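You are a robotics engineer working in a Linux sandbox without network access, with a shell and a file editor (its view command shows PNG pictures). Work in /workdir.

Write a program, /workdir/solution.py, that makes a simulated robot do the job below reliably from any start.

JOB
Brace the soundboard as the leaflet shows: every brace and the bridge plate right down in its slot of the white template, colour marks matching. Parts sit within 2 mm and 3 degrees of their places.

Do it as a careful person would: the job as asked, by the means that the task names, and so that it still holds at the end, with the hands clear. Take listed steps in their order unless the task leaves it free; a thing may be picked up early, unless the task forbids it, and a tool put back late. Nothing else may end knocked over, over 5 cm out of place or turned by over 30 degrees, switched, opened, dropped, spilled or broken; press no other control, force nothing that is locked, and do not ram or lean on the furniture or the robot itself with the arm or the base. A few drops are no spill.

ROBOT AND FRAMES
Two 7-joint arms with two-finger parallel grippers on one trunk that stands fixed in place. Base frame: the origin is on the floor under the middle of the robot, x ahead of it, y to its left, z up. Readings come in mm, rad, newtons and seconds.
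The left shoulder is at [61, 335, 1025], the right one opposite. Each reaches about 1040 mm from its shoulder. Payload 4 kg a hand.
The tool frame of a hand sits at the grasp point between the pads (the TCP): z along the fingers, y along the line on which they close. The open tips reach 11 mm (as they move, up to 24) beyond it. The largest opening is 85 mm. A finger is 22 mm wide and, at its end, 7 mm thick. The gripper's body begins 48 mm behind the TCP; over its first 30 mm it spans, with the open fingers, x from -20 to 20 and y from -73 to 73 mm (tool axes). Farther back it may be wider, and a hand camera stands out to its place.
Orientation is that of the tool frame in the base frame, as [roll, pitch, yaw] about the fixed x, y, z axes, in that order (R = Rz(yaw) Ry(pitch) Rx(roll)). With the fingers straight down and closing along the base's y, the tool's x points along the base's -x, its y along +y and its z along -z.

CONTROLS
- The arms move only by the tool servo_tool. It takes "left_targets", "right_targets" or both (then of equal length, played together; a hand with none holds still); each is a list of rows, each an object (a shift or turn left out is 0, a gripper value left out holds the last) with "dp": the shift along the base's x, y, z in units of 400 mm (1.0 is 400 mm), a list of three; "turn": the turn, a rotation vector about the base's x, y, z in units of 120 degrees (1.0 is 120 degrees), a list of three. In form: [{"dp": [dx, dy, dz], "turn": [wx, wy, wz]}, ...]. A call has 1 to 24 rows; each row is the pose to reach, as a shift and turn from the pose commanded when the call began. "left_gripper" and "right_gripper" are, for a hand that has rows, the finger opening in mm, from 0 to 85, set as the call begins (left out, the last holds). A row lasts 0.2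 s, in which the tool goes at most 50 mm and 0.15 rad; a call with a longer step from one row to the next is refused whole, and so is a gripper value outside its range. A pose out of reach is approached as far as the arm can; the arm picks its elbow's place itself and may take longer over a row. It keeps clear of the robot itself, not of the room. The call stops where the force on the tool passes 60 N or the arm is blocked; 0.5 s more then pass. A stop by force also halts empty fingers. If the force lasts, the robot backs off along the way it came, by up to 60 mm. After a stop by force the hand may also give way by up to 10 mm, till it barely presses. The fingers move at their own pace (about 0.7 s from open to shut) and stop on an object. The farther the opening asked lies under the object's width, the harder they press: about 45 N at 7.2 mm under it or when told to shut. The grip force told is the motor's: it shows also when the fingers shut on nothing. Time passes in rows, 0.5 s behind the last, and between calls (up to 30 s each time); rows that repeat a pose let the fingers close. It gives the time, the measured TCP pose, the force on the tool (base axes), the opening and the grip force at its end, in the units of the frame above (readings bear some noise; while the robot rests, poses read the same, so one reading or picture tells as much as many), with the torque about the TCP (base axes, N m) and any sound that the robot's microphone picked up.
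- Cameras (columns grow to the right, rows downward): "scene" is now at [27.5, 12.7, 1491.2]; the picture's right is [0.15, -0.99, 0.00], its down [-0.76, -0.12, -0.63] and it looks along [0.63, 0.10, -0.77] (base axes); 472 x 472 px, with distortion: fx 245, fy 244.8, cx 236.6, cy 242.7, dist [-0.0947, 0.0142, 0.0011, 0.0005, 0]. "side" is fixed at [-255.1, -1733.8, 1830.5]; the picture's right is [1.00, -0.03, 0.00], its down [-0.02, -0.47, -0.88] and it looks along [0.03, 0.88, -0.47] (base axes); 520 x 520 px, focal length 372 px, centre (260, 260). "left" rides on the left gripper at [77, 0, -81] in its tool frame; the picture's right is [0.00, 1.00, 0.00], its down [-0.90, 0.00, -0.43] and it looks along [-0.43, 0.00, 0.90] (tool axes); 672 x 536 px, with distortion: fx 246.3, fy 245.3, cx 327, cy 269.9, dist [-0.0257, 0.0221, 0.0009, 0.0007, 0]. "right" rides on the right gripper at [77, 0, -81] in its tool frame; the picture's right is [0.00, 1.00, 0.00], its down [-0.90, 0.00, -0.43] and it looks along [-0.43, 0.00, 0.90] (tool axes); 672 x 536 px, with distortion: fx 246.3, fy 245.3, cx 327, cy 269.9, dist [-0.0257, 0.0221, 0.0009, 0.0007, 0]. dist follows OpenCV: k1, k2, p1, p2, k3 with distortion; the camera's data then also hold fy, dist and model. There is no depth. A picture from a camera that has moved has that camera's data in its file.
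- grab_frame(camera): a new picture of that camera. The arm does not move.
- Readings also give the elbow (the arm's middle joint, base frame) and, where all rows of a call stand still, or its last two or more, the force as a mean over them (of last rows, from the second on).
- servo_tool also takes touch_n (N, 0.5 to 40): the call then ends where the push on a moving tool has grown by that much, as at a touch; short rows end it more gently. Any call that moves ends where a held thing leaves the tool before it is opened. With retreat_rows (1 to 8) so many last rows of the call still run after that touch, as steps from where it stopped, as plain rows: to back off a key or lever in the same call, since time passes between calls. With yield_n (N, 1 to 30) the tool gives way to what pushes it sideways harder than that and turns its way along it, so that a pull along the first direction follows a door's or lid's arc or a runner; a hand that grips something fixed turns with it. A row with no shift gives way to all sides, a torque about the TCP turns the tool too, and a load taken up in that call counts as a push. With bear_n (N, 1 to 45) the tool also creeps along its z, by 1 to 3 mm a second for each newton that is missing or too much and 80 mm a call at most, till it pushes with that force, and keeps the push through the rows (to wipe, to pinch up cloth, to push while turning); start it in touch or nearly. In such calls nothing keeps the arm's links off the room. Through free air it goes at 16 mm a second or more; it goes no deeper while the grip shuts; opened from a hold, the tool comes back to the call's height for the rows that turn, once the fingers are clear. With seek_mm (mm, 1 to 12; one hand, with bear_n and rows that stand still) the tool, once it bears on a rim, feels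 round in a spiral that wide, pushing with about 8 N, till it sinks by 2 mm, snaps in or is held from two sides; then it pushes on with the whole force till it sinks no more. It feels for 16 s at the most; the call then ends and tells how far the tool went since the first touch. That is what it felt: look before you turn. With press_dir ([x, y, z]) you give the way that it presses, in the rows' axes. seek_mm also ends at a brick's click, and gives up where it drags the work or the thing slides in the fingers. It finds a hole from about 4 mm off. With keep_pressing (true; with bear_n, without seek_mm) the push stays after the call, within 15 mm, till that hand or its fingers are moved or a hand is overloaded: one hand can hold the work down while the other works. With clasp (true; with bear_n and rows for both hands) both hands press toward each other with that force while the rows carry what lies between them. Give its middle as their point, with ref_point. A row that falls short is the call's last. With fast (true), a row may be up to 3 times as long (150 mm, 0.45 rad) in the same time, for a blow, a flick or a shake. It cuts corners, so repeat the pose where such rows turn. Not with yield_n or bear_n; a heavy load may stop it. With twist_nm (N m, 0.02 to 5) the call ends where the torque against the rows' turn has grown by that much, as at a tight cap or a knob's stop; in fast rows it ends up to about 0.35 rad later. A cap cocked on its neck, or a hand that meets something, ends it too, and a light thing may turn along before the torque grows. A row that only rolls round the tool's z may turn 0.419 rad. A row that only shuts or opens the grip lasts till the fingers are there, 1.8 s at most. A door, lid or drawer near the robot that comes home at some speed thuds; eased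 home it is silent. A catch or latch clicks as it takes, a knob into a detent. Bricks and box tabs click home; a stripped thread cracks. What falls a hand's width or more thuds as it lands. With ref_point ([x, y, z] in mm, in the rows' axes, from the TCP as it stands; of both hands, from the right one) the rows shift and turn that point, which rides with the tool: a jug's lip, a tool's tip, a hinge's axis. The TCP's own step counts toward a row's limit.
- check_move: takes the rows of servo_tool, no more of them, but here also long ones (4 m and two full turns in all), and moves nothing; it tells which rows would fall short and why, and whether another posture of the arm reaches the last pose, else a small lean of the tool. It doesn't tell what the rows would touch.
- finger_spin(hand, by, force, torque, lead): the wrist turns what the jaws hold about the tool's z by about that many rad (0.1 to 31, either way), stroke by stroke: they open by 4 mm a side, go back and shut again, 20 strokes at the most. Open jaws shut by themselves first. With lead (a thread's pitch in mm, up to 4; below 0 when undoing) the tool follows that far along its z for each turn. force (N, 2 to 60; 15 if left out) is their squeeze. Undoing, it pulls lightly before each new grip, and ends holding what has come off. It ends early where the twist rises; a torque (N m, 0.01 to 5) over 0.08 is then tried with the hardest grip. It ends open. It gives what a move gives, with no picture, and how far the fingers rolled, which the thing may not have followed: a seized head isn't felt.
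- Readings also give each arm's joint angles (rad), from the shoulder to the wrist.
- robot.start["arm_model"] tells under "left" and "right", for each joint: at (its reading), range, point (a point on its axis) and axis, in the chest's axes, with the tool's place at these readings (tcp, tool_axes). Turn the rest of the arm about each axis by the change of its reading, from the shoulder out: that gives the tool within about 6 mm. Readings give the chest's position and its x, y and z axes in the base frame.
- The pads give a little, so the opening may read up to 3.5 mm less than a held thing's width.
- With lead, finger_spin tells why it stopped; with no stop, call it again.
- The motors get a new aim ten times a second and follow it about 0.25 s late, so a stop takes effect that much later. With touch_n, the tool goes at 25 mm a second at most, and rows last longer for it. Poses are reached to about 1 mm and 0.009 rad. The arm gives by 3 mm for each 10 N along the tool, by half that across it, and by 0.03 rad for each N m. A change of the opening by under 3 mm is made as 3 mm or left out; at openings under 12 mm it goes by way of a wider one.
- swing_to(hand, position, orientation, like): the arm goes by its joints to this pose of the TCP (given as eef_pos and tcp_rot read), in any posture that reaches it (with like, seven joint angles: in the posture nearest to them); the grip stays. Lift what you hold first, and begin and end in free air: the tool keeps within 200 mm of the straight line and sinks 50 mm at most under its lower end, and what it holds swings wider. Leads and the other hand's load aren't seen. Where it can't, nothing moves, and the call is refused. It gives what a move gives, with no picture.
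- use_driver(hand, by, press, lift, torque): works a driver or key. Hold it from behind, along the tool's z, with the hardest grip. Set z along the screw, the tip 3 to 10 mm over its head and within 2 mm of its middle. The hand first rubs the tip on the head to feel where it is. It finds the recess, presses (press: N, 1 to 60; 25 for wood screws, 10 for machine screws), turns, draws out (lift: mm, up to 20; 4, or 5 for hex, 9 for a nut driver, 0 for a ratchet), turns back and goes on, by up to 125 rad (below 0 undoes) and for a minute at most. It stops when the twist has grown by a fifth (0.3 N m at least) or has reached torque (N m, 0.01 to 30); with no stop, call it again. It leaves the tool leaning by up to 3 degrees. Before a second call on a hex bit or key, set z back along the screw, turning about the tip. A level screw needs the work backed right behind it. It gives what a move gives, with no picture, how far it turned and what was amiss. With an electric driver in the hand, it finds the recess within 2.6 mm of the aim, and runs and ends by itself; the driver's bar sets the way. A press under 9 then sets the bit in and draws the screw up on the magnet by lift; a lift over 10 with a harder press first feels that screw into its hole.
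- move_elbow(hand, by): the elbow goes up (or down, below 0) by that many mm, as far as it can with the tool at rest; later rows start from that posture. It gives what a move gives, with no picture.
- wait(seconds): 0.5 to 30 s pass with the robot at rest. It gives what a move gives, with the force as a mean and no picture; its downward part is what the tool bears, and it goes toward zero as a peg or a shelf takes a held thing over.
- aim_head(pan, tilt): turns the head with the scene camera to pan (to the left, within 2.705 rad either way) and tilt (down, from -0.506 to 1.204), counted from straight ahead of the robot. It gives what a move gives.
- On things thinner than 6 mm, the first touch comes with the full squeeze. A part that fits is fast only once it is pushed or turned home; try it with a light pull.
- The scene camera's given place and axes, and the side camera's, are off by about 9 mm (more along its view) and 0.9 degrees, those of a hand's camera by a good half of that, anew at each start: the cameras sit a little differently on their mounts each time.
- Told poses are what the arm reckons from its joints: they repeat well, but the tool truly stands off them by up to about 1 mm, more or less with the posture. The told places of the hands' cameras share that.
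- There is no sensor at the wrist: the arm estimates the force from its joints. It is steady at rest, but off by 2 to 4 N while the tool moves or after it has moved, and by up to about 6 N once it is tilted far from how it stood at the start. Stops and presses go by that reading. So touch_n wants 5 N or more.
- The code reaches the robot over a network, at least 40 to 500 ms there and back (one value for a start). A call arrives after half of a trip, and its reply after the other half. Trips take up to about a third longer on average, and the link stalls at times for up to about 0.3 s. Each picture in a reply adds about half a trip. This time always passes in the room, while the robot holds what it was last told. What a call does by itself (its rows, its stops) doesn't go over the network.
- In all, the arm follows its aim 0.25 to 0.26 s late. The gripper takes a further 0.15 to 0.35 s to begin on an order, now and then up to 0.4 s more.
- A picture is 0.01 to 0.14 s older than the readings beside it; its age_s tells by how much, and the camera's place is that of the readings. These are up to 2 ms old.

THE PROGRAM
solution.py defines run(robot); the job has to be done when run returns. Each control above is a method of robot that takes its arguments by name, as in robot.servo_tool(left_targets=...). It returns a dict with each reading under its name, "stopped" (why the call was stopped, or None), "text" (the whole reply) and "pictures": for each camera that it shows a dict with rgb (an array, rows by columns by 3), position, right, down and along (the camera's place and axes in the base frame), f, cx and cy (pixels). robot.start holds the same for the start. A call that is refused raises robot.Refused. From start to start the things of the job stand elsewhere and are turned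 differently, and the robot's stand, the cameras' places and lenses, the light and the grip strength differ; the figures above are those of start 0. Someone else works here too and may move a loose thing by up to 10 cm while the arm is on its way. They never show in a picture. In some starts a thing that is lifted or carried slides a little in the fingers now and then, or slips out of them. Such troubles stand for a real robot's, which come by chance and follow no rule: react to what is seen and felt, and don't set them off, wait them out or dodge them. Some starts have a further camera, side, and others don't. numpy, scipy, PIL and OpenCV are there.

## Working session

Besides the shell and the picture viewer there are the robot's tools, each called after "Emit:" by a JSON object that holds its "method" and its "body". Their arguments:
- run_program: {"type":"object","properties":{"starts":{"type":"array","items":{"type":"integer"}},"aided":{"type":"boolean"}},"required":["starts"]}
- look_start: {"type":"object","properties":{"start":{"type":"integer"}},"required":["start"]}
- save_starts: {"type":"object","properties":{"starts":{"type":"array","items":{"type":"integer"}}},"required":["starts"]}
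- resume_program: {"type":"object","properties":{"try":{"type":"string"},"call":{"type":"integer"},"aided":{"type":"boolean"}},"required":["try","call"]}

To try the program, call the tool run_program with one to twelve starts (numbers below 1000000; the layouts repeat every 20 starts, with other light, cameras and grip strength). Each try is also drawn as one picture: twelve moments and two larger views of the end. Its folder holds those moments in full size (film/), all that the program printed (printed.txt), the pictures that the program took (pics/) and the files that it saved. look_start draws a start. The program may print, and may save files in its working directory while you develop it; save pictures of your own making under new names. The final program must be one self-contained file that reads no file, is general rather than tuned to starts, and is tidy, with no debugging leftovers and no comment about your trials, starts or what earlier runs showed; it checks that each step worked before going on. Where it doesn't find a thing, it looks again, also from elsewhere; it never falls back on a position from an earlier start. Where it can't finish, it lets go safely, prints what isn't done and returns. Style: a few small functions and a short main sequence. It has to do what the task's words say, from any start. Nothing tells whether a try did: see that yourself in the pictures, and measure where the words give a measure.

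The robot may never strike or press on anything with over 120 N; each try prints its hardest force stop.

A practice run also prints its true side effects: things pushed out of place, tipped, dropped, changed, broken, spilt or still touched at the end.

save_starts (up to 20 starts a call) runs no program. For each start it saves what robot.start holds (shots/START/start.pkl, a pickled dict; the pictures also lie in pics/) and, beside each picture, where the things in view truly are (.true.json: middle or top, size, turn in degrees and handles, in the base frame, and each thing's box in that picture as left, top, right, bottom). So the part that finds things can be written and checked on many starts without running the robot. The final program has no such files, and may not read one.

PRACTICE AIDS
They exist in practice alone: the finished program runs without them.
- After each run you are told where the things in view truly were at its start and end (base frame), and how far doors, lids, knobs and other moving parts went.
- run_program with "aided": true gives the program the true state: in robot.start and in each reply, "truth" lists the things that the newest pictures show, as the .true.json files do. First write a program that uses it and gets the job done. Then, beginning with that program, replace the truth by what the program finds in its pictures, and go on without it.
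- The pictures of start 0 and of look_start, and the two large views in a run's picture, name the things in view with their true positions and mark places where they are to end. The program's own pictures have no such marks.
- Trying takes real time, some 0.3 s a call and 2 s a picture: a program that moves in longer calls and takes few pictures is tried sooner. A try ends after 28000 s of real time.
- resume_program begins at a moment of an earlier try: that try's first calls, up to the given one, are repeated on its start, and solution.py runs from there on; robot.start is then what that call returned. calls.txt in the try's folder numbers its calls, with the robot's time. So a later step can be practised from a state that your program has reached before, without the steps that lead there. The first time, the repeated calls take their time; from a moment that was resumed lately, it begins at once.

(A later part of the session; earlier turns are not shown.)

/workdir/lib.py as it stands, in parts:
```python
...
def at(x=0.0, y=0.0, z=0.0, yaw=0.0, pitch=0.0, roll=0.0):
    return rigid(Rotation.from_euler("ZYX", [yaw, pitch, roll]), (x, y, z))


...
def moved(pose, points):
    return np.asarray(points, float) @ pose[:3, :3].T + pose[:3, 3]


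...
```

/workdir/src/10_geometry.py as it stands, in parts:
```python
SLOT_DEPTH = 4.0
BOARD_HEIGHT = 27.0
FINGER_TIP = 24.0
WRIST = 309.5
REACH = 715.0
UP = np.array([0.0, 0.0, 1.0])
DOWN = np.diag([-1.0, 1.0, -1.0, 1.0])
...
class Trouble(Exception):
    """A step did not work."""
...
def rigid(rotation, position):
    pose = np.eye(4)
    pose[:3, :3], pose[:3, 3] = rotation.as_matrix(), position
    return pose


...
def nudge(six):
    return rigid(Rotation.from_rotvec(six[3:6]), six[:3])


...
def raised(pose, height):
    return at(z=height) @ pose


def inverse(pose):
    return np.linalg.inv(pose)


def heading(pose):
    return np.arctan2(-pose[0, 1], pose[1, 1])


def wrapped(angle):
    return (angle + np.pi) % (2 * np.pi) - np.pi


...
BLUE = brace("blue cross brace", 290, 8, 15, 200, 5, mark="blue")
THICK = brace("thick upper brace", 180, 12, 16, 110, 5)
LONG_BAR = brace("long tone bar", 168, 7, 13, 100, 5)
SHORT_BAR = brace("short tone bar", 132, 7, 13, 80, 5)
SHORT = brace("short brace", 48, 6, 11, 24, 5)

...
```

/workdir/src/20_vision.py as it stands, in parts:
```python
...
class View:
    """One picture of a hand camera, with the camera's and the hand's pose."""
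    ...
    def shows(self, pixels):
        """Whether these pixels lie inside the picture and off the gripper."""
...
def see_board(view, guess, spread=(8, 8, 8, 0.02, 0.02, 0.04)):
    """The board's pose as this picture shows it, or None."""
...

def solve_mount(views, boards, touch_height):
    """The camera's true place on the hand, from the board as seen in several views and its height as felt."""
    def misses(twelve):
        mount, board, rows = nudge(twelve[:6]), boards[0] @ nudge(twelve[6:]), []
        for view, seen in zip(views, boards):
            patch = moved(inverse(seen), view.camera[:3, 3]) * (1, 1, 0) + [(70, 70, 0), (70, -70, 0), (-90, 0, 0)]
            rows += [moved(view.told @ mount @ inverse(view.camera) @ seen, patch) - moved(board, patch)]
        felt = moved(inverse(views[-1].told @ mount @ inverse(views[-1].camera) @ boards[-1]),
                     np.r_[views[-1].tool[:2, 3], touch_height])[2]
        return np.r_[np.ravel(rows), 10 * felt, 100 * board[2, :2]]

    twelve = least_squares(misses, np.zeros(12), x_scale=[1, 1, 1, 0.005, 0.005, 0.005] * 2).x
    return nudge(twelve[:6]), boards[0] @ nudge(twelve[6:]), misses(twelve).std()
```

```bash
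cd /workdir && cat v/t4.py v/t5.py v/truths.py && cat shots/7/pics/000_scene.true.json | head -c 3000
```

```text
import sys,pickle,time; sys.path.insert(0,'.')
from lib import *
np.set_printoptions(precision=3,suppress=True,linewidth=200)
S=pickle.load(open('runs/004_start7/shots.pkl','rb')); S5=pickle.load(open('runs/005_start7/shots.pkl','rb'))
def mk(s,m=np.eye(4)): return View(s['pic'],m,rigid(Rotation.from_matrix(s['R']),s['p']),s['gap'])
if __name__=='__main__':
  for k in range(20):
    st=pickle.load(open(f'shots/{k}/start.pkl','rb'))
    v=View(st['pictures']['right'],np.eye(4),rigid(Rotation.from_euler('xyz',st['right_tcp_rot']),st['right_eef_pos']),85)
    t=time.time(); g=search_board(v,767); 
    if g is None: print(k,None); continue
    p,sh=fit(TEMPLATE,g,[v],(15,15,30,.02,.02,.06),(8,8,6,5,3,2,2)); print(k,g[:3,3],p[:3,3],np.degrees(heading(p)).round(1),round(sh,2),round(time.time()-t,1))
  B0=at(552,-17,767,-np.pi/2)
  for sel in ([0,7,14,21],[7,14,21,9,19],list(range(28))):
    V=[mk(S[i]) for i in sel]+[mk(S5[0])]; Bs=[see_board(v,B0) for v in V]
    k=[i for i in range(len(V)) if Bs[i] is not None]; print(len(k),len(V))
    m,b,e=solve_mount([V[i] for i in k],[Bs[i] for i in k],791.2-24); print(m[:3,3],Rotation.from_matrix(m[:3,:3]).as_rotvec()*200,b[:3,3],b[2,:2],heading(b),e)
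  pickle.dump((m,b),open('v/mountR.pkl','wb'))
  for i in range(0,39,2):
    p,sh=fit(TEMPLATE,b,[mk(S[i],m)],(8,8,8,.02,.02,.04)); d=inverse(b)@p; print(i,round(sh,2),d[:3,3],Rotation.from_matrix(d[:3,:3]).as_rotvec()*1000)
import sys; sys.path.insert(0,'v')
from t4 import *
from scipy.optimize import minimize
m,b=pickle.load(open('v/mountR.pkl','rb'))
def joint(make,par,pose,V):
    par=np.array(par,float)
    for it in range(5):
        th=make(*par); pose,sh=fit(th,pose,V,(5,5,1,.003,.003,.05),(6,4,3,2) if it==0 else (2,))
        F=[(v,*v.find_edges(th,pose,3 if it<2 else 2)) for v in V]
        def warp(P,q):   # move points with the shape
            t2=make(*q); xs=np.unique(th.corners[:,0]); xs2=np.unique(t2.corners[:,0])
            x=np.interp(P[:,0],xs,xs2); y=P[:,1]*t2.width/th.width
            if th.name=='p': return np.c_[P[:,0]+np.sign(P[:,0])*np.minimum(abs(P[:,0])/25,1)*np.interp(P[:,1],[-14,14],[q[2]-par[2],q[0]-par[0]]),y,P[:,2]]
            h=lambda p:np.interp(abs(P[:,0]),[par[3]/2,par[0]/2],[p[2],p[4]])
            return np.c_[x,y,P[:,2]*h(q)/h(par)]
        def f(x): return np.r_[np.concatenate([((v.pixels(moved(pose@nudge(x[:6]),warp(P,par+x[6:])))-u)*n).sum(1)*w for v,P,u,n,w in F]),x[3:5]*300,x[6:]*.02]
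        r=least_squares(f,np.zeros(6+len(par)),loss='soft_l1',f_scale=.3); par+=r.x[6:]; pose=pose@nudge(r.x[:6])
    print(par,pose[:3,3],np.degrees(heading(pose)).round(2),round(sh,2),np.median(abs(r.fun)).round(2)); return make(*par),pose
def draw(v,th,pose,s=3):
    P,u,n,w=v.find_edges(th,pose,2); q=v.pixels(moved(pose,P)); im=cv2.resize(v.rgb.astype(np.uint8)[...,::-1],None,fx=s,fy=s,interpolation=cv2.INTER_CUBIC)
    for a,ww in zip(q,w): cv2.circle(im,tuple(np.int32((a+.5)*s-.5+.5)),1,(0,255,0) if ww>.2 else (0,0,255),-1)
    lo=np.int32(np.maximum(q.min(0)-12,0)*s); hi=np.int32((q.max(0)+12)*s); return im[lo[1]:hi[1],lo[0]:hi[0]]
def sheet(ims,fn,W=1400):
    rows=[];x=0;cur=[]
    for i in ims:
        i=i[:,:W]
        if x+i.shape[1]>W: rows.append(cur);cur=[];x=0
        cur.append(i);x+=i.shape[1]
    rows.append(cur); out=[]
    for r in rows:
        R=np.zeros((max(i.shape[0] for i in r),W,3),np.uint8);x=0
        for i in r: R[:i.shape[0],x:x+i.shape[1]]=i;x+=i.shape[1]
        out.append(R)
    cv2.imwrite(fn,np.vstack(out))
if __name__=='__main__':
    V=[mk(s,m) for s in S[:32]+S[39:49]]; bm=lambda *p:brace('b',*p); r=np.radians; ims=[]
    def near(p,d=260): return [v for v in V if np.linalg.norm(v.camera[:3,3]-p[:3,3])<d]
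    for par,p in (((290,8,15,200,5),at(612,-254,740,r(3))),((180,12,16,110,5),at(462,-314,740,r(2))),((48,6,11,24,5),at(671,-377,740,r(1))),((48,6,11,24,5),at(507,-356,740,r(-12))),((48,6,11,24,5),at(397,-358,740,r(-51))),((290,8,15,200,5),at(569,243,740,r(4))),((132,7,13,80,5),at(515,330,740,r(161))),((168,7,13,100,5),at(511,390,740,r(168)))):
        th,pose=joint(bm,par,p,near(p,300 if p[1,3]<300 else 420))
        if par[0]==48 and p[0,3]>600: ims+=[draw(V[i],th,pose,5) for i in (-1,-2,-3,-4,-5,-9)]
    pm=lambda a,w,c:Part('p',[(-a,w/2,0),(-c,-w/2,0),(c,-w/2,0),(a,w/2,0)],(0,0,3),DARK)
    th,pose=joint(pm,(58,28,29.5),at(770,-369,757,r(83)),V[-4:]); ims+=[draw(v,th,pose) for v in V[-4:]]
    sheet(ims,'v/a.png')
import json,glob,pickle
for s in range(20):
    T={}
    for f in glob.glob(f'shots/{s}/pics/*.true.json'):
        for t in json.load(open(f))['things']:
            T[(t['name'],tuple(t['centre']))]=t
    st=pickle.load(open(f'shots/{s}/start.pkl','rb'))
    print('==',s,st['left_eef_pos'],st['right_eef_pos'],st['chest position'],st['head pan, tilt'], list(st['pictures']), [round(st['pictures'][c]['f']) for c in st['pictures']], st['pictures']['left']['rgb'].shape)
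    for k in sorted(T): t=T[k]; print('   ',t['name'],t['centre'],t['size'],t['yaw'],t['tilt'],t['foot_top_z'])
{"time_s": 0.0, "things": [{"name": "red-marked cross brace", "centre": [569.0, 243.0, 747.0], "size": [290.0, 8.0, 15.0], "yaw": 4.0, "tilt": 0, "foot_top_z": [740.0, 755.0], "box": [160, 237, 172, 310]}, {"name": "blue-marked cross brace", "centre": [612.0, -254.0, 747.0], "size": [290.0, 8.0, 15.0], "yaw": 3.0, "tilt": 0, "foot_top_z": [740.0, 755.0], "box": [306, 230, 326, 300]}, {"name": "thick upper brace", "centre": [462.0, -314.0, 748.0], "size": [180.0, 12.0, 16.0], "yaw": 2.0, "tilt": 0, "foot_top_z": [740.0, 756.0], "box": [332, 277, 352, 329]}, {"name": "long tone bar", "centre": [511.0, 390.0, 747.0], "size": [168.0, 7.0, 13.0], "yaw": 168.0, "tilt": 0, "foot_top_z": [740.0, 753.0], "box": [104, 262, 132, 307]}, {"name": "short tone bar", "centre": [515.0, 330.0, 747.0], "size": [132.0, 7.0, 13.0], "yaw": 161.0, "tilt": 0, "foot_top_z": [740.0, 753.0], "box": [124, 266, 148, 300]}, {"name": "short brace", "centre": [623.0, 289.0, 745.0], "size": [48.0, 6.0, 11.0], "yaw": 24.0, "tilt": 0, "foot_top_z": [740.0, 751.0]}, {"name": "short brace", "centre": [738.0, 349.0, 745.0], "size": [48.0, 6.0, 11.0], "yaw": 15.0, "tilt": 0, "foot_top_z": [740.0, 751.0]}, {"name": "short brace", "centre": [674.0, 342.0, 745.0], "size": [48.0, 6.0, 11.0], "yaw": -78.0, "tilt": 0, "foot_top_z": [740.0, 751.0], "box": [138, 243, 151, 247]}, {"name": "short brace", "centre": [507.0, -356.0, 745.0], "size": [48.0, 6.0, 11.0], "yaw": -12.0, "tilt": 0, "foot_top_z": [740.0, 751.0], "box": [350, 282, 354, 295]}, {"name": "short brace", "centre": [397.0, -358.0, 745.0], "size": [48.0, 6.0, 11.0], "yaw": -51.0, "tilt": 0, "foot_top_z": [740.0, 751.0], "box": [355, 314, 366, 327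]}, {"name": "short brace", "centre": [671.0, -377.0, 745.0], "size": [48.0, 6.0, 11.0], "yaw": 1.0, "tilt": 0, "foot_top_z": [740.0, 751.0], "box": [343, 244, 349, 255]}, {"name": "rosewood bridge plate", "centre": [770.0, -369.0, 759.0], "size": [28.0, 116.0, 3.0], "yaw": -7.0, "tilt": 0, "foot_top_z": [757.0, 760.0], "box": [324, 222, 355, 231]}, {"name": "spruce soundboard", "centre": [552.0, -9.0, 754.0], "size": [412.0, 315.0, 27.0], "yaw": -90.0, "tilt": 0, "foot_top_z": [740.0, 767.0], "box": [178, 236, 309, 320]}, {"name": "leaflet", "centre": [849.0, 106.0, 873.0], "size": [420.0, 193.0, 265.0], "yaw": -85.0, "tilt": 0, "foot_top_z": [740.0, 1005.0], "box": [147, 143, 270, 233]}, {"name": "wing nut", "centre": [557.0, 622.0, 759.0], "size": [39.0, 17.0, 21.0], "yaw": -48.0, "tilt": 0, "foot_top_z": [749.0, 770.0], "box": [48, 263, 60, 271]}, {"name": "wing nut", "centre": [602.0, 622.0, 759.0], "size": [39.0, 17.0, 21.0], "yaw": -48.0, "tilt": 0, "foot_top_z": [749.0, 770.0], "box": [53, 252, 65, 260]}]}
```

View /workdir/start0/pics/000_scene.png

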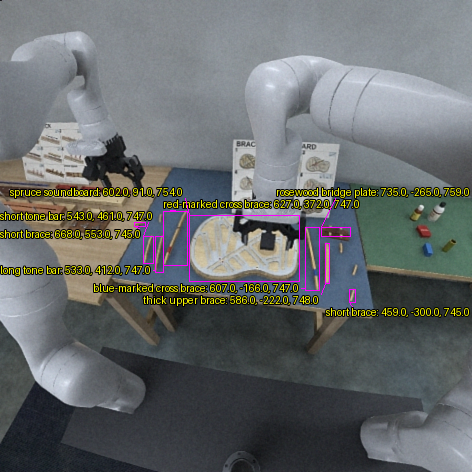

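View /workdir/v/a.png

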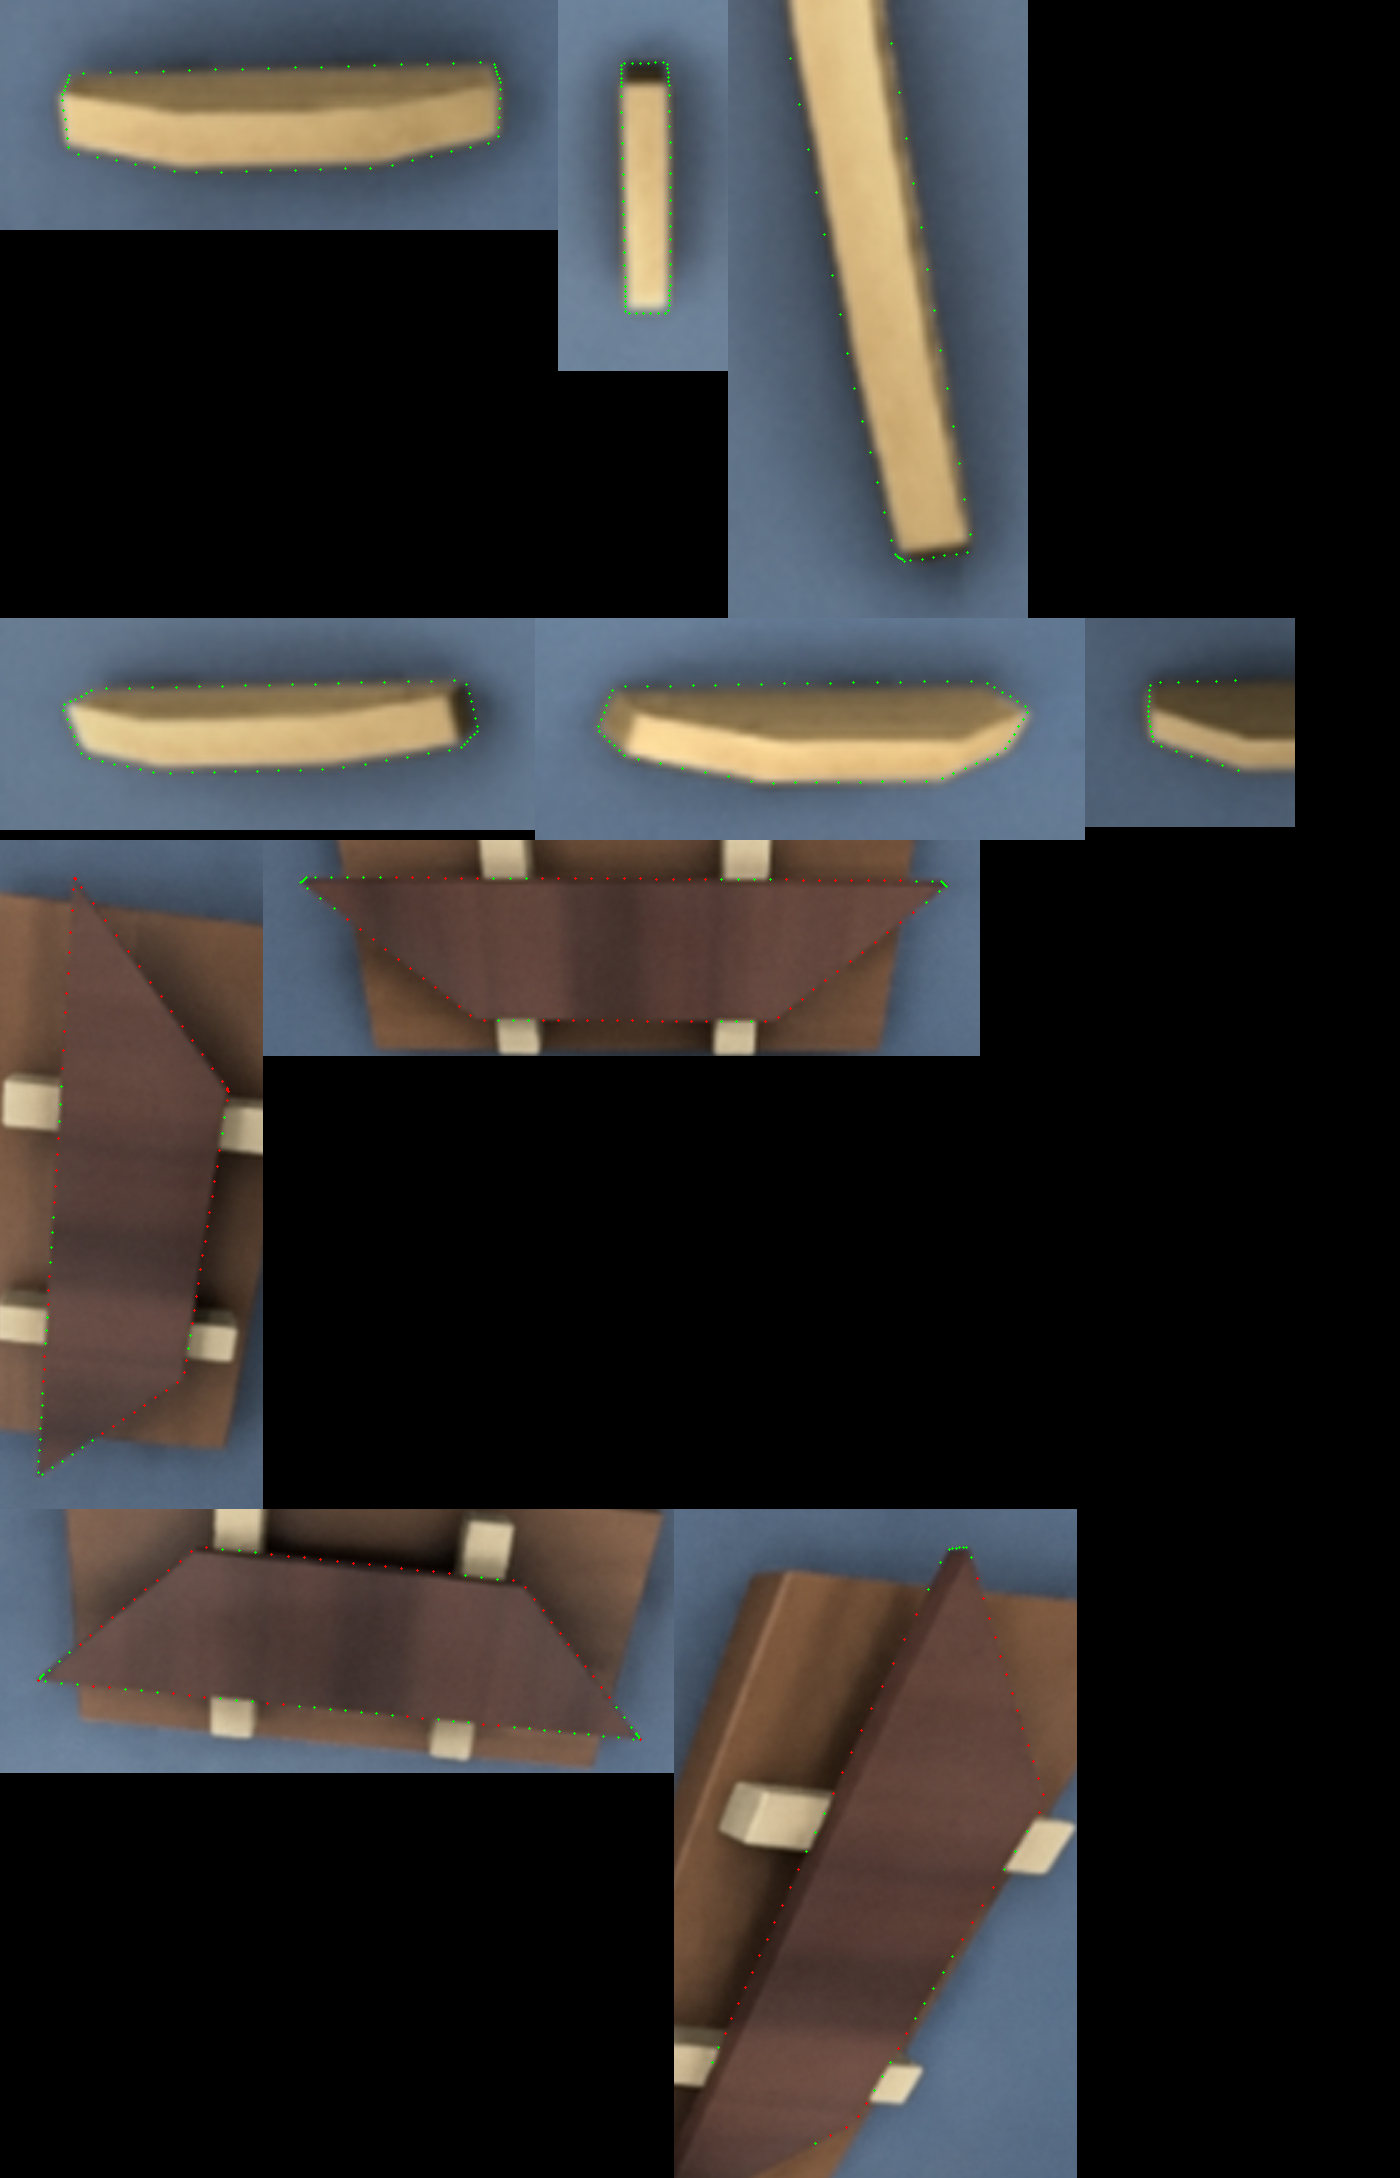

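```bash
cd /workdir && df -h . | tail -1 && ls runs/005_start7 runs/005_start7/pics | head -30 && cat runs/005_start7/pics/*.json | head -c 900; echo; python - <<'E'
import pickle,json,glob,numpy as np
np.set_printoptions(precision=1,suppress=True,linewidth=200)
for s in range(20):
    st=pickle.load(open(f'shots/{s}/start.pkl','rb'))
    T={}
    for f in glob.glob(f'shots/{s}/pics/*.true.json'):
        for t in json.load(open(f))['things']: T[(t['name'],tuple(t['centre']))]=t
    b=[t for t in T.values() if 'soundboard' in t['name']][0]['centre']
    P=np.array([t['centre'] for t in T.values() if any(k in t['name'] for k in('brace','bar','plate')) and 'leaf' not in t['name']])-b
    L=P[P[:,1]>0];R=P[P[:,1]<0]
    print(s,b[:2],st['left_eef_pos'],st['right_eef_pos'],st['chest position'][2],len(P),L.min(0)[:2],L.max(0)[:2],R.min(0)[:2],R.max(0)[:2])
print({k:v for k,v in st.items() if k not in('pictures','text')})
E
```

```text
/dev/vda        252G  1.6G   80G   2% /
runs/005_start7:
calls.txt
film
film.png
log.pkl
out.pkl
pics
printed.txt
shots.pkl
solution.py

runs/005_start7/pics:
000_left.json
000_left.png
000_right.json
000_right.png
000_scene.json
000_scene.png
000_side.json
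000_side.png
283_right.json
283_right.png
{"position": [365.4, 314.6, 1123.3], "right": [0.0011, 1.0, 0.0004], "down": [0.9017, -0.0012, 0.4324], "along": [0.4324, -0.0001, -0.9017], "f": 246.3, "cx": 327.0, "cy": 269.9, "fy": 245.3, "dist": [-0.0257, 0.0221, 0.0009, 0.0007, 0], "model": "radial", "age_s": 0.05}{"position": [459.6, -86.9, 1088.6], "right": [0.0003, 1.0, 0.0004], "down": [0.9018, -0.0005, 0.4323], "along": [0.4323, 0.0002, -0.9018], "f": 246.3, "cx": 327.0, "cy": 269.9, "fy": 245.3, "dist": [-0.0257, 0.0221, 0.0009, 0.0007, 0], "model": "radial", "age_s": 0.019}{"position": [30.8, 2.6, 1494.4], "right": [0.0304, -0.9995, 0.0], "down": [-0.7491, -0.0228, -0.6621], "along": [0.6618, 0.0201, -0.7494], "f": 281.8, "cx": 236.6, "cy": 242.7, "fy": 281.6, "dist": [-0.0947, 0.0142, 0.0011, 0.0005, 0], "model": "radial", "age_s": 0.044}{"position": [-15.8, -1476.1, 1813.4], "right": [0.9939, 0.1107, 0.0], "down": [0.0657,
0 [602.0, 91.0] [499.5, 412.4, 1087.6] [376.1, 9.7, 1070.6] 1024.7 12 [-69. 273.] [214. 462.] [-143. -414.] [ 133. -257.]
1 [452.0, 91.0] [509.9, 462.2, 992.7] [374.0, -39.6, 1055.8] 1024.9 12 [-96. 239.] [136. 380.] [ -73. -415.] [ 174. -263.]
2 [502.0, -59.0] [489.0, 237.1, 1054.6] [435.2, -148.9, 1050.1] 1024.7 12 [ -2. 235.] [196. 406.] [-169. -415.] [ 135. -254.]
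3 [452.0, 91.0] [445.0, 607.0, 1089.4] [376.3, -7.2, 1051.3] 1024.8 12 [-117.  239.] [209. 385.] [-129. -410.] [ 239. -257.]
4 [602.0, 41.0] [524.9, 342.8, 1000.5] [374.9, -28.9, 1089.6] 1024.6 12 [-106.  262.] [208. 439.] [-138. -408.] [ 117. -232.]
5 [452.0, 91.0] [444.1, 511.0, 1063.5] [373.6, 43.2, 996.4] 1024.7 12 [-131.  277.] [132. 454.] [-123. -404.] [ 146. -244.]
6 [602.0, 41.0] [485.5, 397.3, 1088.1] [375.2, -24.3, 1033.7] 1024.8 12 [-75. 258.] [218. 450.] [-132. -432.] [ 112. -240.]
7 [552.0, -9.0] [443.1, 314.6, 1042.4] [536.4, -87.4, 1007.3] 1024.9 12 [-41. 252.] [186. 399.] [-155. -368.] [ 218. -245.]
8 [552.0, -9.0] [439.7, 319.5, 1075.8] [511.6, -181.7, 1030.5] 1024.7 13 [-129.  233.] [207. 380.] [-113. -402.] [ 154. -248.]
9 [502.0, 41.0] [475.1, 409.2, 1054.4] [373.6, -48.1, 1028.9] 1024.7 12 [-37. 251.] [189. 384.] [-153. -417.] [ 141. -253.]
10 [602.0, 91.0] [470.6, 414.5, 1091.2] [376.3, -11.5, 1019.6] 1024.8 12 [-76. 264.] [124. 448.] [-159. -401.] [ 238. -233.]
11 [552.0, 91.0] [438.6, 448.0, 1080.9] [374.7, -32.4, 1090.5] 1025.0 12 [-91. 251.] [109. 390.] [-151. -401.] [ 242. -257.]
12 [602.0, 91.0] [484.7, 425.5, 1027.0] [376.6, 1.8, 1068.4] 1024.8 12 [-91. 241.] [236. 377.] [-171. -407.] [ 220. -269.]
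13 [402.0, 141.0] [333.0, 509.8, 1000.8] [371.5, 59.7, 1081.9] 1024.8 12 [-118.  269.] [177. 431.] [-157. -399.] [ 136. -255.]
14 [552.0, 91.0] [514.3, 398.4, 1010.1] [376.8, 10.5, 1061.7] 1024.8 12 [-89. 256.] [171. 437.] [ -76. -409.] [ 115. -237.]
15 [502.0, -9.0] [511.1, 317.5, 991.8] [372.9, -46.8, 1075.8] 1024.7 12 [-177.  255.] [101. 461.] [-144. -423.] [ 112. -267.]
16 [502.0, 41.0] [500.4, 490.3, 1007.1] [376.6, -9.0, 1015.3] 1024.7 12 [-57. 274.] [243. 375.] [-122. -395.] [ 158. -250.]
17 [502.0, -9.0] [544.3, 311.5, 999.2] [455.0, -66.5, 1047.7] 1024.9 12 [ -5. 240.] [142. 455.] [-119. -407.] [ 146. -262.]
18 [552.0, -9.0] [461.0, 287.6, 1040.8] [437.6, -140.5, 1079.0] 1024.7 12 [-44. 244.] [186. 461.] [-144. -418.] [ 157. -248.]
19 [502.0, -9.0] [539.1, 383.4, 1010.8] [535.7, -90.0, 987.2] 1024.7 12 [-64. 234.] [226. 450.] [-104. -415.] [ 203. -254.]
{'stopped': None, 'clock': 0.0, 'left_eef_pos': [539.1, 383.4, 1010.8], 'left_tcp_rot': [3.14, 0.002, 3.142], 'left_contact_force': [0.0, 0.0, 0.0], 'left_wrist_torque': [0.0, 0.0, 0.0], 'left_finger_gap': 85.2, 'left_grasp_force': 0.1, 'left_joint angles': [0.487, 0.576, 1.023, 1.431, -0.49, 1.403, -2.599], 'left_elbow': [270.0, 228.2, 1374.9], 'right_eef_pos': [535.7, -90.0, 987.2], 'right_tcp_rot': [3.141, 0.002, 3.14], 'right_contact_force': [0.0, 0.0, 0.0], 'right_wrist_torque': [0.0, 0.0, 0.0], 'right_finger_gap': 85.2, 'right_grasp_force': 0.2, 'right_joint angles': [0.164, 0.642, -0.567, 1.243, 0.339, 1.347, 2.428], 'right_elbow': [307.0, -296.0, 1364.0], 'chest position': [0.0, 0.0, 1024.7], 'chest axes': [[1.0, 0.0, 0.0], [0.0, 1.0, 0.0], [0.0, 0.0, 1.0]], 'head pan, tilt': [0.016, 1.147], 'arm_model': {'left': {'at': [0.48607, 0.57526, 1.02241, 1.43169, -0.49026, 1.40342, -2.59845], 'range': [[-3.05433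, 3.05433], [-2.19911, 2.19911], [-3.05433, 3.05433], [0.03491, 2.53073], [-3.05433, 3.05433], [-2.04204, 2.04204], [-3.05433, 3.05433]], 'point': [[60.0, 330.0, -128.4], [62.5, 334.8, 0.0], [166.7, 286.9, 176.5], [270.4, 228.4, 350.1], [448.9, 329.5, 312.8], [538.5, 383.3, 295.4], [538.9, 383.4, 127.9]], 'axis': [[0.0, 0.0, -1.0], [0.4672, 0.8842, 0.0], [0.4811, -0.2542, 0.839], [-0.3895, 0.7954, 0.4643], [0.8445, 0.5096, -0.1645], [-0.5166, 0.8562, -0.0001], [0.0019, 0.001, -1.0]], 'slides': [False, False, False, False, False, False, False], 'tcp': [539.1, 383.5, -14.1], 'tool_axes': [[-1.0, 0.0003, -0.0019], [0.0003, 1.0, 0.001], [0.0019, 0.001, -1.0]]}, 'right': {'at': [0.16389, 0.64158, -0.56741, 1.24302, 0.33772, 1.34792, 2.42758], 'range': [[-3.05433, 3.05433], [-2.19911, 2.19911], [-3.05433, 3.05433], [0.03491, 2.53073], [-3.05433, 3.05433], [-2.04204, 2.04204], [-3.05433, 3.05433]], 'point': [[60.0, -330.0, -128.4], [60.9, -335.3, 0.0], [186.1, -321.0, 168.5], [306.8, -295.6, 339.1], [457.0, -157.8, 295.4], [535.1, -90.1, 272.1], [535.3, -90.1, 104.6]], 'axis': [[0.0, 0.0, 1.0], [-0.1632, 0.9866, 0.0], [-0.5905, -0.0977, -0.8011], [-0.5625, 0.7617, 0.3217], [-0.7381, -0.6379, 0.2198], [-0.6542, 0.7564, -0.0017], [-0.0021, 0.0004, 1.0]], 'slides': [False, False, False, False, False, False, False], 'tcp': [535.6, -90.1, -37.4], 'tool_axes': [[-1.0, 0.001, -0.0021], [0.001, 1.0, -0.0004], [0.0021, -0.0004, -1.0]]}}}
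```

```bash
cd /workdir && cat > v/reach.py <<'E'
import pickle,json,glob,numpy as np,sys
sys.path.insert(0,'.')
from lib import *
np.set_printoptions(precision=1,suppress=True,linewidth=200)
def layout(s):
    T={}
    for f in glob.glob(f'shots/{s}/pics/*.true.json'):
        for t in json.load(open(f))['things']: T[(t['name'],tuple(t['centre']))]=t
    return list(T.values())
if __name__=='__main__':
  for s in range(20):
    T=layout(s)
    for t in T:
        if not(any(k in t['name'] for k in('brace','bar','plate')) and 'leaf' not in t['name']): continue
        c=np.array(t['centre']); sh=np.array([61,335*np.sign(c[1]-[u for u in T if 'soundb' in u['name']][0]['centre'][1]),1025])
        yaw=np.radians(t['yaw']+(90 if 'plate' in t['name'] else 0))
        d=[np.linalg.norm(moved(at(*c,yaw,np.radians(p)),(0,0,309.5+24))-sh) for p in range(-40,41,10)]
        if d[4]>705: print(s,t['name'],c,t['yaw'],np.round(d))
E
python v/reach.py
```

```text
0 short brace [816. 364. 745.] 34.0 [585. 620. 662. 709. 757. 807. 855. 902. 945.]
4 short brace [795. 310. 745.] 12.0 [529. 574. 625. 680. 736. 792. 846. 897. 944.]
4 short brace [810. 397. 745.] 56.0 [640. 660. 687. 718. 753. 791. 828. 866. 902.]
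6 short brace [820. 376. 745.] 41.0 [606. 637. 675. 717. 762. 808. 854. 898. 939.]
7 rosewood bridge plate [ 770. -369.  759.] -7.0 [726. 717. 712. 711. 713. 719. 729. 741. 757.]
10 rosewood bridge plate [ 840. -249.  759.] -29.0 [683. 701. 725. 754. 787. 821. 856. 891. 924.]
11 rosewood bridge plate [ 794. -217.  759.] -36.0 [610. 636. 668. 705. 745. 787. 829. 869. 907.]
12 short brace [783. 404. 745.] 113.0 [816. 792. 768. 746. 727. 712. 700. 694. 692.]
12 short brace [838. 464. 745.] -125.0 [950. 912. 872. 831. 789. 750. 713. 681. 656.]
12 rosewood bridge plate [ 822. -279.  759.] -29.0 [670. 686. 709. 736. 766. 799. 832. 866. 899.]
```

```bash
cd /workdir && python - <<'E'
s=open('src/10_geometry.py').read()
s=s.replace('180, 12, 16, 110, 5)','180, 12, 16, 93, 5.3)').replace('168, 7, 13, 100, 5)','168, 7, 13, 90, 4.8)').replace('132, 7, 13, 80, 5)','132, 7, 13, 66, 4.8)').replace('48, 6, 11, 24, 5)','48, 6, 11, 20, 5.6)')
open('src/10_geometry.py','w').write(s)
E
cat > src/40_hand.py <<'E'


# ---------------------------------------------------------------- moving

class Hand:
    """One arm with its gripper and camera. `tool` is the pose as read, `aim` the pose as commanded."""

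    def __init__(self, robot, name):
        self.robot, self.name = robot, name
        self.side = 1 if name == "left" else -1
        self.shoulder = np.array([61.0, 335.0 * self.side, 1025.0])
        self.mount = np.eye(4)
        self.read(robot.start)
        self.aim = self.tool

    def read(self, reply):
        self.tool = rigid(Rotation.from_euler("xyz", reply[self.name + "_tcp_rot"]), reply[self.name + "_eef_pos"])
        self.gap, self.wrist = reply[self.name + "_finger_gap"], reply[self.name + "_joint angles"][6]
        self.force = np.array(reply[self.name + "_contact_force"])

    def stretch(self, pose):
        """The distance from shoulder to wrist, and its bearing."""
        line = moved(pose, (0, 0, -WRIST)) - self.shoulder
        return np.linalg.norm(line), np.arctan2(line[1], line[0])

    def twist(self, pose):
        """About what the last joint reads at this pose."""
        return wrapped(np.pi - self.side * (heading(pose) - self.stretch(pose)[1]))

    def reaches(self, pose):
        length = self.stretch(pose)[0]
        return length < REACH and (length < REACH - 60 or abs(self.twist(pose)) < 2.95)

    def play(self, poses, gap=None, **options):
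        """Go through these poses, one a row; tells whether something stopped the arm."""
        if gap is not None:
            options[self.name + "_gripper"] = float(gap)
        for first in range(0, len(poses), 20):
            batch = poses[first:first + 20]
            rows = [{"dp": ((pose - self.aim)[:3, 3] / 400).tolist(),
                     "turn": (turn_between(self.aim, pose) / np.radians(120)).tolist()} for pose in batch]
            reply = self.robot.servo_tool(**{self.name + "_targets": rows}, **options)
            self.read(reply)
            self.aim = batch[-1] if close(batch[-1], self.tool, 8, 0.05) and not reply["stopped"] else self.tool
            if reply["stopped"]:
                return True
        return False

    def path(self, goal, turn, step):
        """Poses along a straight line to `goal`, turning by `turn` about the vertical on the way."""
        start = self.aim
        shift, tilt = (goal - start)[:3, 3], turn_between(start, at(yaw=-turn) @ goal)
        count = int(max(np.linalg.norm(shift) / step, (abs(turn) + np.linalg.norm(tilt)) / 0.14)) + 1
        return [rigid(Rotation.from_rotvec(UP * turn * part) * Rotation.from_rotvec(tilt * part)
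                      * Rotation.from_matrix(start[:3, :3]), start[:3, 3] + shift * part)
                for part in np.arange(1, count + 1) / count]

    def go(self, goal, gap=None, step=45.0):
        """Move through free air, turning whichever way the last joint has room for."""
        turn = wrapped(heading(goal) - heading(self.aim))
        now = self.wrist + wrapped(self.twist(self.aim) - self.wrist)
        then = now - self.side * (turn - wrapped(self.stretch(goal)[1] - self.stretch(self.aim)[1]))
        if abs(then) > np.pi + 0.1 and not close(self.aim, goal, 60, 0.3):
            turn += self.side * np.sign(then) * 2 * np.pi
        if self.play(self.path(goal, turn, step), gap) or not close(goal, self.tool, 8, 0.05):
            raise Trouble(f"the {self.name} arm did not get where it was sent")

    def travel(self, goal, height, gap=None):
        """Go up to `height`, across and down."""
        top = max(height, goal[2, 3])
        if self.aim[2, 3] < top - 5:
            self.go(raised(self.aim, top - self.aim[2, 3]))
        self.go(raised(goal, top - goal[2, 3]), gap)
        if top > goal[2, 3]:
            self.go(goal)

    def feel_down(self, depth, force=6.0):
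        """Sink until the hand or its load touches something; tells whether it did."""
        return self.play(self.path(raised(self.aim, -depth), 0.0, 1.5), touch_n=force)

    def set_gap(self, gap):
        self.play([self.aim], gap)

    def look(self):
        return View(self.robot.grab_frame(camera=self.name)["pictures"][self.name], self.mount, self.tool, self.gap)

    def vantage(self, point, height, yaw):
        """A pose that has `point` under the camera; it leans back as far as it takes to be in reach."""
        bearing = np.arctan2(*(point - self.shoulder)[1::-1])
        poses = [at(*point, bearing, -lean) @ at(yaw=yaw + turn - bearing) @ at(x=50, z=height) @ DOWN
                 for lean in np.arange(0, 0.9, 0.1) for turn in (0, 0.35, -0.35)]
        return next(filter(self.reaches, poses), poses[-1])

    def park(self):
        self.travel(at(300, 500 * self.side, 1000, np.pi / 2 * self.side) @ DOWN, 1000)


def calibrate(hand, guess):
    """Learn how the camera sits on the hand, by looking at the board from all round and touching it."""
    views, boards = [], []
    for yaw in hand.side * np.array([0.6, 2.0, 3.4, 4.8]):
        hand.travel(hand.vantage(moved(guess, (-20, 0, 0)), 165, yaw), guess[2, 3] + 165, gap=0)
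        view = hand.look()
        board = see_board(view, guess)
        if board is not None:
            views, boards, guess = views + [view], boards + [board], board
    if len(views) < 3:
        raise Trouble("the board was not seen from enough sides")
    hand.mount, board, _ = solve_mount(views, boards)
    spot = board @ at(-22, 0, FINGER_TIP, -np.pi / 2 * hand.side + np.pi / 2) @ DOWN
    return views, boards
E
```

```text
(no output)
```

```bash
cd /workdir && python - <<'E'
s=open('src/40_hand.py').read()
s=s[:s.index('def calibrate')]
open('src/40_hand.py','w').write(s.rstrip()+'\n')
s=open('src/10_geometry.py').read()
s=s.replace('''def wrapped(''','''def turn_between(start, goal):
    return Rotation.from_matrix(goal[:3, :3] @ start[:3, :3].T).as_rotvec()


def close(one, other, distance, angle):
    return np.linalg.norm((one - other)[:3, 3]) < distance and np.linalg.norm(turn_between(one, other)) < angle


def wrapped(''')
s=s.replace("BOARD_HEIGHT = 27.0\n","BOARD_HEIGHT = 27.0\nTABLE_HEIGHT = 740.0\n")
open('src/10_geometry.py','w').write(s)
s=open('src/20_vision.py').read()
s=s[:s.index('def solve_mount')]+'''def solve_mount(views, boards, touching):
    """The camera's true place on the hand, and the board's pose. In the last view the fingers may touch the board."""
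    def misses(twelve):
        mount, board, rows = nudge(twelve[:6]), boards[0] @ nudge(twelve[6:]), []
        for view, seen in zip(views, boards):
            patch = moved(inverse(seen), view.camera[:3, 3]) * (1, 1, 0) + [(70, 70, 0), (70, -70, 0), (-90, 0, 0)]
            seen = view.told @ mount @ inverse(view.camera) @ seen
            rows += [moved(seen, patch) - moved(board, patch)]
        felt = moved(inverse(seen) @ view.tool, (0, 0, FINGER_TIP))[2]
        return np.r_[np.ravel(rows), 10 * felt * touching, 100 * board[2, :2], 0.03 * twelve[:3]]

    twelve = least_squares(misses, np.zeros(12), x_scale=[1, 1, 1, 0.005, 0.005, 0.005] * 2).x
    if misses(twelve).std() > 0.8:
        raise Trouble("the views of the board disagree")
    return nudge(twelve[:6]), boards[0] @ nudge(twelve[6:])
'''
open('src/20_vision.py','w').write(s)
E
cat > src/50_setup.py <<'E'


# ---------------------------------------------------------------- getting ready

def find_board(hand):
    """Look over the table in front of the robot until the board shows."""
    for x, y in ((430, 40), (530, 40), (450, -150), (450, 200), (330, 40)):
        hand.travel(hand.vantage(np.array([x, y, TABLE_HEIGHT]), 290, 0.3 * hand.side), 1030, gap=0)
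        board = see_board(hand.look(), at(x, y, TABLE_HEIGHT + BOARD_HEIGHT))
        if board is not None:
            return at(*board[:2, 3], TABLE_HEIGHT + BOARD_HEIGHT, heading(board))
    raise Trouble("the soundboard was not found")


def calibrate(hand, board):
    """Learn how the camera sits on the hand by seeing the board from all round and touching it."""
    views, boards = [], []
    for yaw in hand.side * np.array([0.6, 3.4, 4.8, 2.0]):
        hand.travel(hand.vantage(moved(board, (-20, 0, 0)), 165, yaw), board[2, 3] + 165, gap=0)
        view = hand.look()
        seen = see_board(view, boards[-1] if boards else board)
        if seen is not None:
            views, boards = views + [view], boards + [seen]
    if len(views) < 3:
        raise Trouble("the board was not seen from enough sides")
    hand.mount, board = solve_mount(views, boards, False)
    hand.go(at(*moved(board, (-22, 0, FINGER_TIP + 15)), heading(board) + np.pi * (hand.side > 0)) @ DOWN)
    touched, view = hand.feel_down(30), hand.look()
    hand.go(raised(hand.aim, 60))
    seen = see_board(view, board)
    if not touched or seen is None:
        raise Trouble("the template was not felt")
    hand.mount, board = solve_mount(views + [view], boards + [seen], True)
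    return at(*board[:3, 3], heading(board))
E
cat > dbg.py <<'E'


# ---- practice wrapper
import pickle as _pickle, sys as _sys, traceback as _tb
np.set_printoptions(precision=2, suppress=True, linewidth=200)
_LOG = []
def _six(p): return np.r_[p[:3, 3], 1000 * Rotation.from_matrix(p[:3, :3]).as_rotvec()]
_look = Hand.look
def _look2(self):
    pic = self.robot.grab_frame(camera=self.name)
    truth = pic.get("truth"); pic = pic["pictures"][self.name]
    f = _sys._getframe(1); tags = []
    while f and len(tags) < 4:
        if not f.f_code.co_name.startswith("_"): tags.append(f.f_code.co_name)
        f = f.f_back
    _LOG.append(dict(hand=self.name, pic={k: v for k, v in pic.items() if k != "rgb"}, mount=self.mount, tool=self.tool,
                     gap=self.gap, tags=tags, truth=truth, notes={}))
    v = View(pic, self.mount, self.tool, self.gap); v.index = len(_LOG) - 1
    return v
Hand.look = _look2
def note(**k): _LOG[-1]["notes"].update(k)
_run = run
def run(robot):
    try: _run(robot)
    except Exception: _tb.print_exc(file=_sys.stdout)
    finally: _pickle.dump(_LOG, open("views.pkl", "wb"))
E
cat > x_survey.py <<'E'

def run(robot):
    left, right = Hand(robot, "left"), Hand(robot, "right")
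    left.park()
    board = find_board(right)
    for hand in (right, left):
        board = calibrate(hand, board); note(board=board, mount=hand.mount)
        print(hand.name, _six(hand.mount), _six(board))
        for dx in (-110, 110):
            hand.travel(hand.vantage(board[:3, 3] + (dx, 370 * hand.side, -27), 190, 0.0), 930)
            hand.look()
        hand.park()
E
cat src/*.py x_survey.py dbg.py > solution.py; cat src/*.py > lib.py; python -c "import solution"
```

```text
(no output)
```

Emit:
{"method": "run_program", "body": {"starts": [20,33]}}

```text
start 20: the program ran to its end; ended at 79 s after 40 calls; force stops 0; side effects: none; picture: runs/006_start20/film.png
truly, at the start (base frame, mm): red-marked cross brace middle [627.0, 372.0, 747.0], turned 0.0 degrees; blue-marked cross brace middle [607.0, -166.0, 747.0], turned 7.0 degrees; thick upper brace middle [586.0, -222.0, 748.0], turned -4.0 degrees; long tone bar middle [533.0, 412.0, 747.0], turned 11.0 degrees; short tone bar middle [543.0, 461.0, 747.0], turned 10.0 degrees; short brace middle [816.0, 364.0, 745.0], turned 34.0 degrees; short brace middle [711.0, 473.0, 745.0], turned 16.0 degrees; short brace middle [668.0, 553.0, 745.0], turned 118.0 degrees; short brace middle [459.0, -300.0, 745.0], turned -19.0 degrees; short brace middle [661.0, -282.0, 745.0], turned 177.0 degrees; short brace middle [565.0, -323.0, 745.0], turned -21.0 degrees; rosewood bridge plate middle [735.0, -265.0, 759.0], turned -5.0 degrees; wing nut middle [607.0, 722.0, 759.0], turned -48.0 degrees; wing nut middle [652.0, 722.0, 759.0], turned -48.0 degrees; spruce soundboard middle [602.0, 91.0, 754.0], turned -90.0 degrees; wing nut middle [607.0, 780.0, 759.0], turned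 -70.0 degrees
truly, at the end (base frame, mm): red-marked cross brace middle [627.0, 372.0, 747.0], turned 0.0 degrees; blue-marked cross brace middle [607.0, -166.0, 747.0], turned 7.0 degrees; thick upper brace middle [586.0, -222.0, 748.0], turned -4.0 degrees; long tone bar middle [533.0, 412.0, 747.0], turned 11.0 degrees; short tone bar middle [543.0, 461.0, 747.0], turned 10.0 degrees; short brace middle [668.0, 553.0, 745.0], turned 118.0 degrees; short brace middle [459.0, -300.0, 745.0], turned -19.0 degrees; short brace middle [661.0, -282.0, 745.0], turned 177.0 degrees; short brace middle [565.0, -323.0, 745.0], turned -21.0 degrees; rosewood bridge plate middle [735.0, -265.0, 759.0], turned -5.0 degrees; spruce soundboard middle [602.0, 91.0, 754.0], turned -90.0 degrees; leaflet middle [901.0, -29.0, 873.0], turned -85.0 degrees; bridge plate rest middle [735.0, -265.0, 748.0], turned -95.0 degrees
right [ -0.94  -0.19  -5.6   -1.93   8.83 -20.77] [  602.49    81.81   767.47     0.       0.   -1556.13]
Traceback (most recent call last):
  File "solution.py", line 502, in run
    try: _run(robot)
         ~~~~^^^^^^^
  File "solution.py", line 473, in run
    board = calibrate(hand, board); note(board=board, mount=hand.mount)
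  File "solution.py", line 464, in calibrate
    raise Trouble("the template was not felt")
<run_path>.Trouble: the template was not felt

start 33: the program ran to its end; ended at 108 s after 49 calls; force stops 0; side effects: none; picture: runs/006_start33/film.png
truly, at the start (base frame, mm): red-marked cross brace middle [375.0, 410.0, 747.0], turned 1.0 degrees; blue-marked cross brace middle [395.0, -114.0, 747.0], turned 2.0 degrees; thick upper brace middle [350.0, -160.0, 748.0], turned -8.0 degrees; long tone bar middle [323.0, 472.0, 747.0], turned 2.0 degrees; short tone bar middle [284.0, 543.0, 747.0], turned 162.0 degrees; short brace middle [579.0, 428.0, 745.0], turned -33.0 degrees; short brace middle [490.0, 530.0, 745.0], turned 32.0 degrees; short brace middle [398.0, 572.0, 745.0], turned 103.0 degrees; short brace middle [310.0, -235.0, 745.0], turned -26.0 degrees; short brace middle [245.0, -258.0, 745.0], turned 4.0 degrees; short brace middle [450.0, -227.0, 745.0], turned 20.0 degrees; rosewood bridge plate middle [538.0, -248.0, 759.0], turned -3.0 degrees; spruce soundboard middle [402.0, 141.0, 754.0], turned -90.0 degrees; wing nut middle [452.0, 772.0, 759.0], turned -48.0 degrees; wing nut middle [407.0, 772.0, 759.0], turned -48.0 degrees; brass locating pin middle [500.0, 802.0, 766.0], turned -90.0 degrees
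truly, at the end (base frame, mm): red-marked cross brace middle [375.0, 410.0, 747.0], turned 1.0 degrees; blue-marked cross brace middle [395.0, -114.0, 747.0], turned 2.0 degrees; thick upper brace middle [350.0, -160.0, 748.0], turned -8.0 degrees; long tone bar middle [323.0, 472.0, 747.0], turned 2.0 degrees; short tone bar middle [284.0, 543.0, 747.0], turned 162.0 degrees; short brace middle [579.0, 428.0, 745.0], turned -33.0 degrees; short brace middle [490.0, 530.0, 745.0], turned 32.0 degrees; short brace middle [398.0, 572.0, 745.0], turned 103.0 degrees; short brace middle [310.0, -235.0, 745.0], turned -26.0 degrees; short brace middle [245.0, -258.0, 745.0], turned 4.0 degrees; short brace middle [450.0, -227.0, 745.0], turned 20.0 degrees; rosewood bridge plate middle [538.0, -248.0, 759.0], turned -3.0 degrees; blue fret eraser middle [497.0, -580.0, 752.0], turned -97.0 degrees; brass slide middle [517.0, -665.0, 769.0], turned -90.0 degrees; wing nut middle [407.0, 772.0, 759.0], turned -48.0 degrees; wing nut middle [452.0, 772.0, 759.0], turned -48.0 degrees
right [ 5.66  1.95  4.11 -6.86  0.43  3.95] [  400.75   132.73   766.9      0.       0.   -1570.38]
left [ 2.23  2.99 13.06  2.97 -1.26  4.26] [  400.74   131.79   766.46    -0.      -0.   -1572.64]
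```

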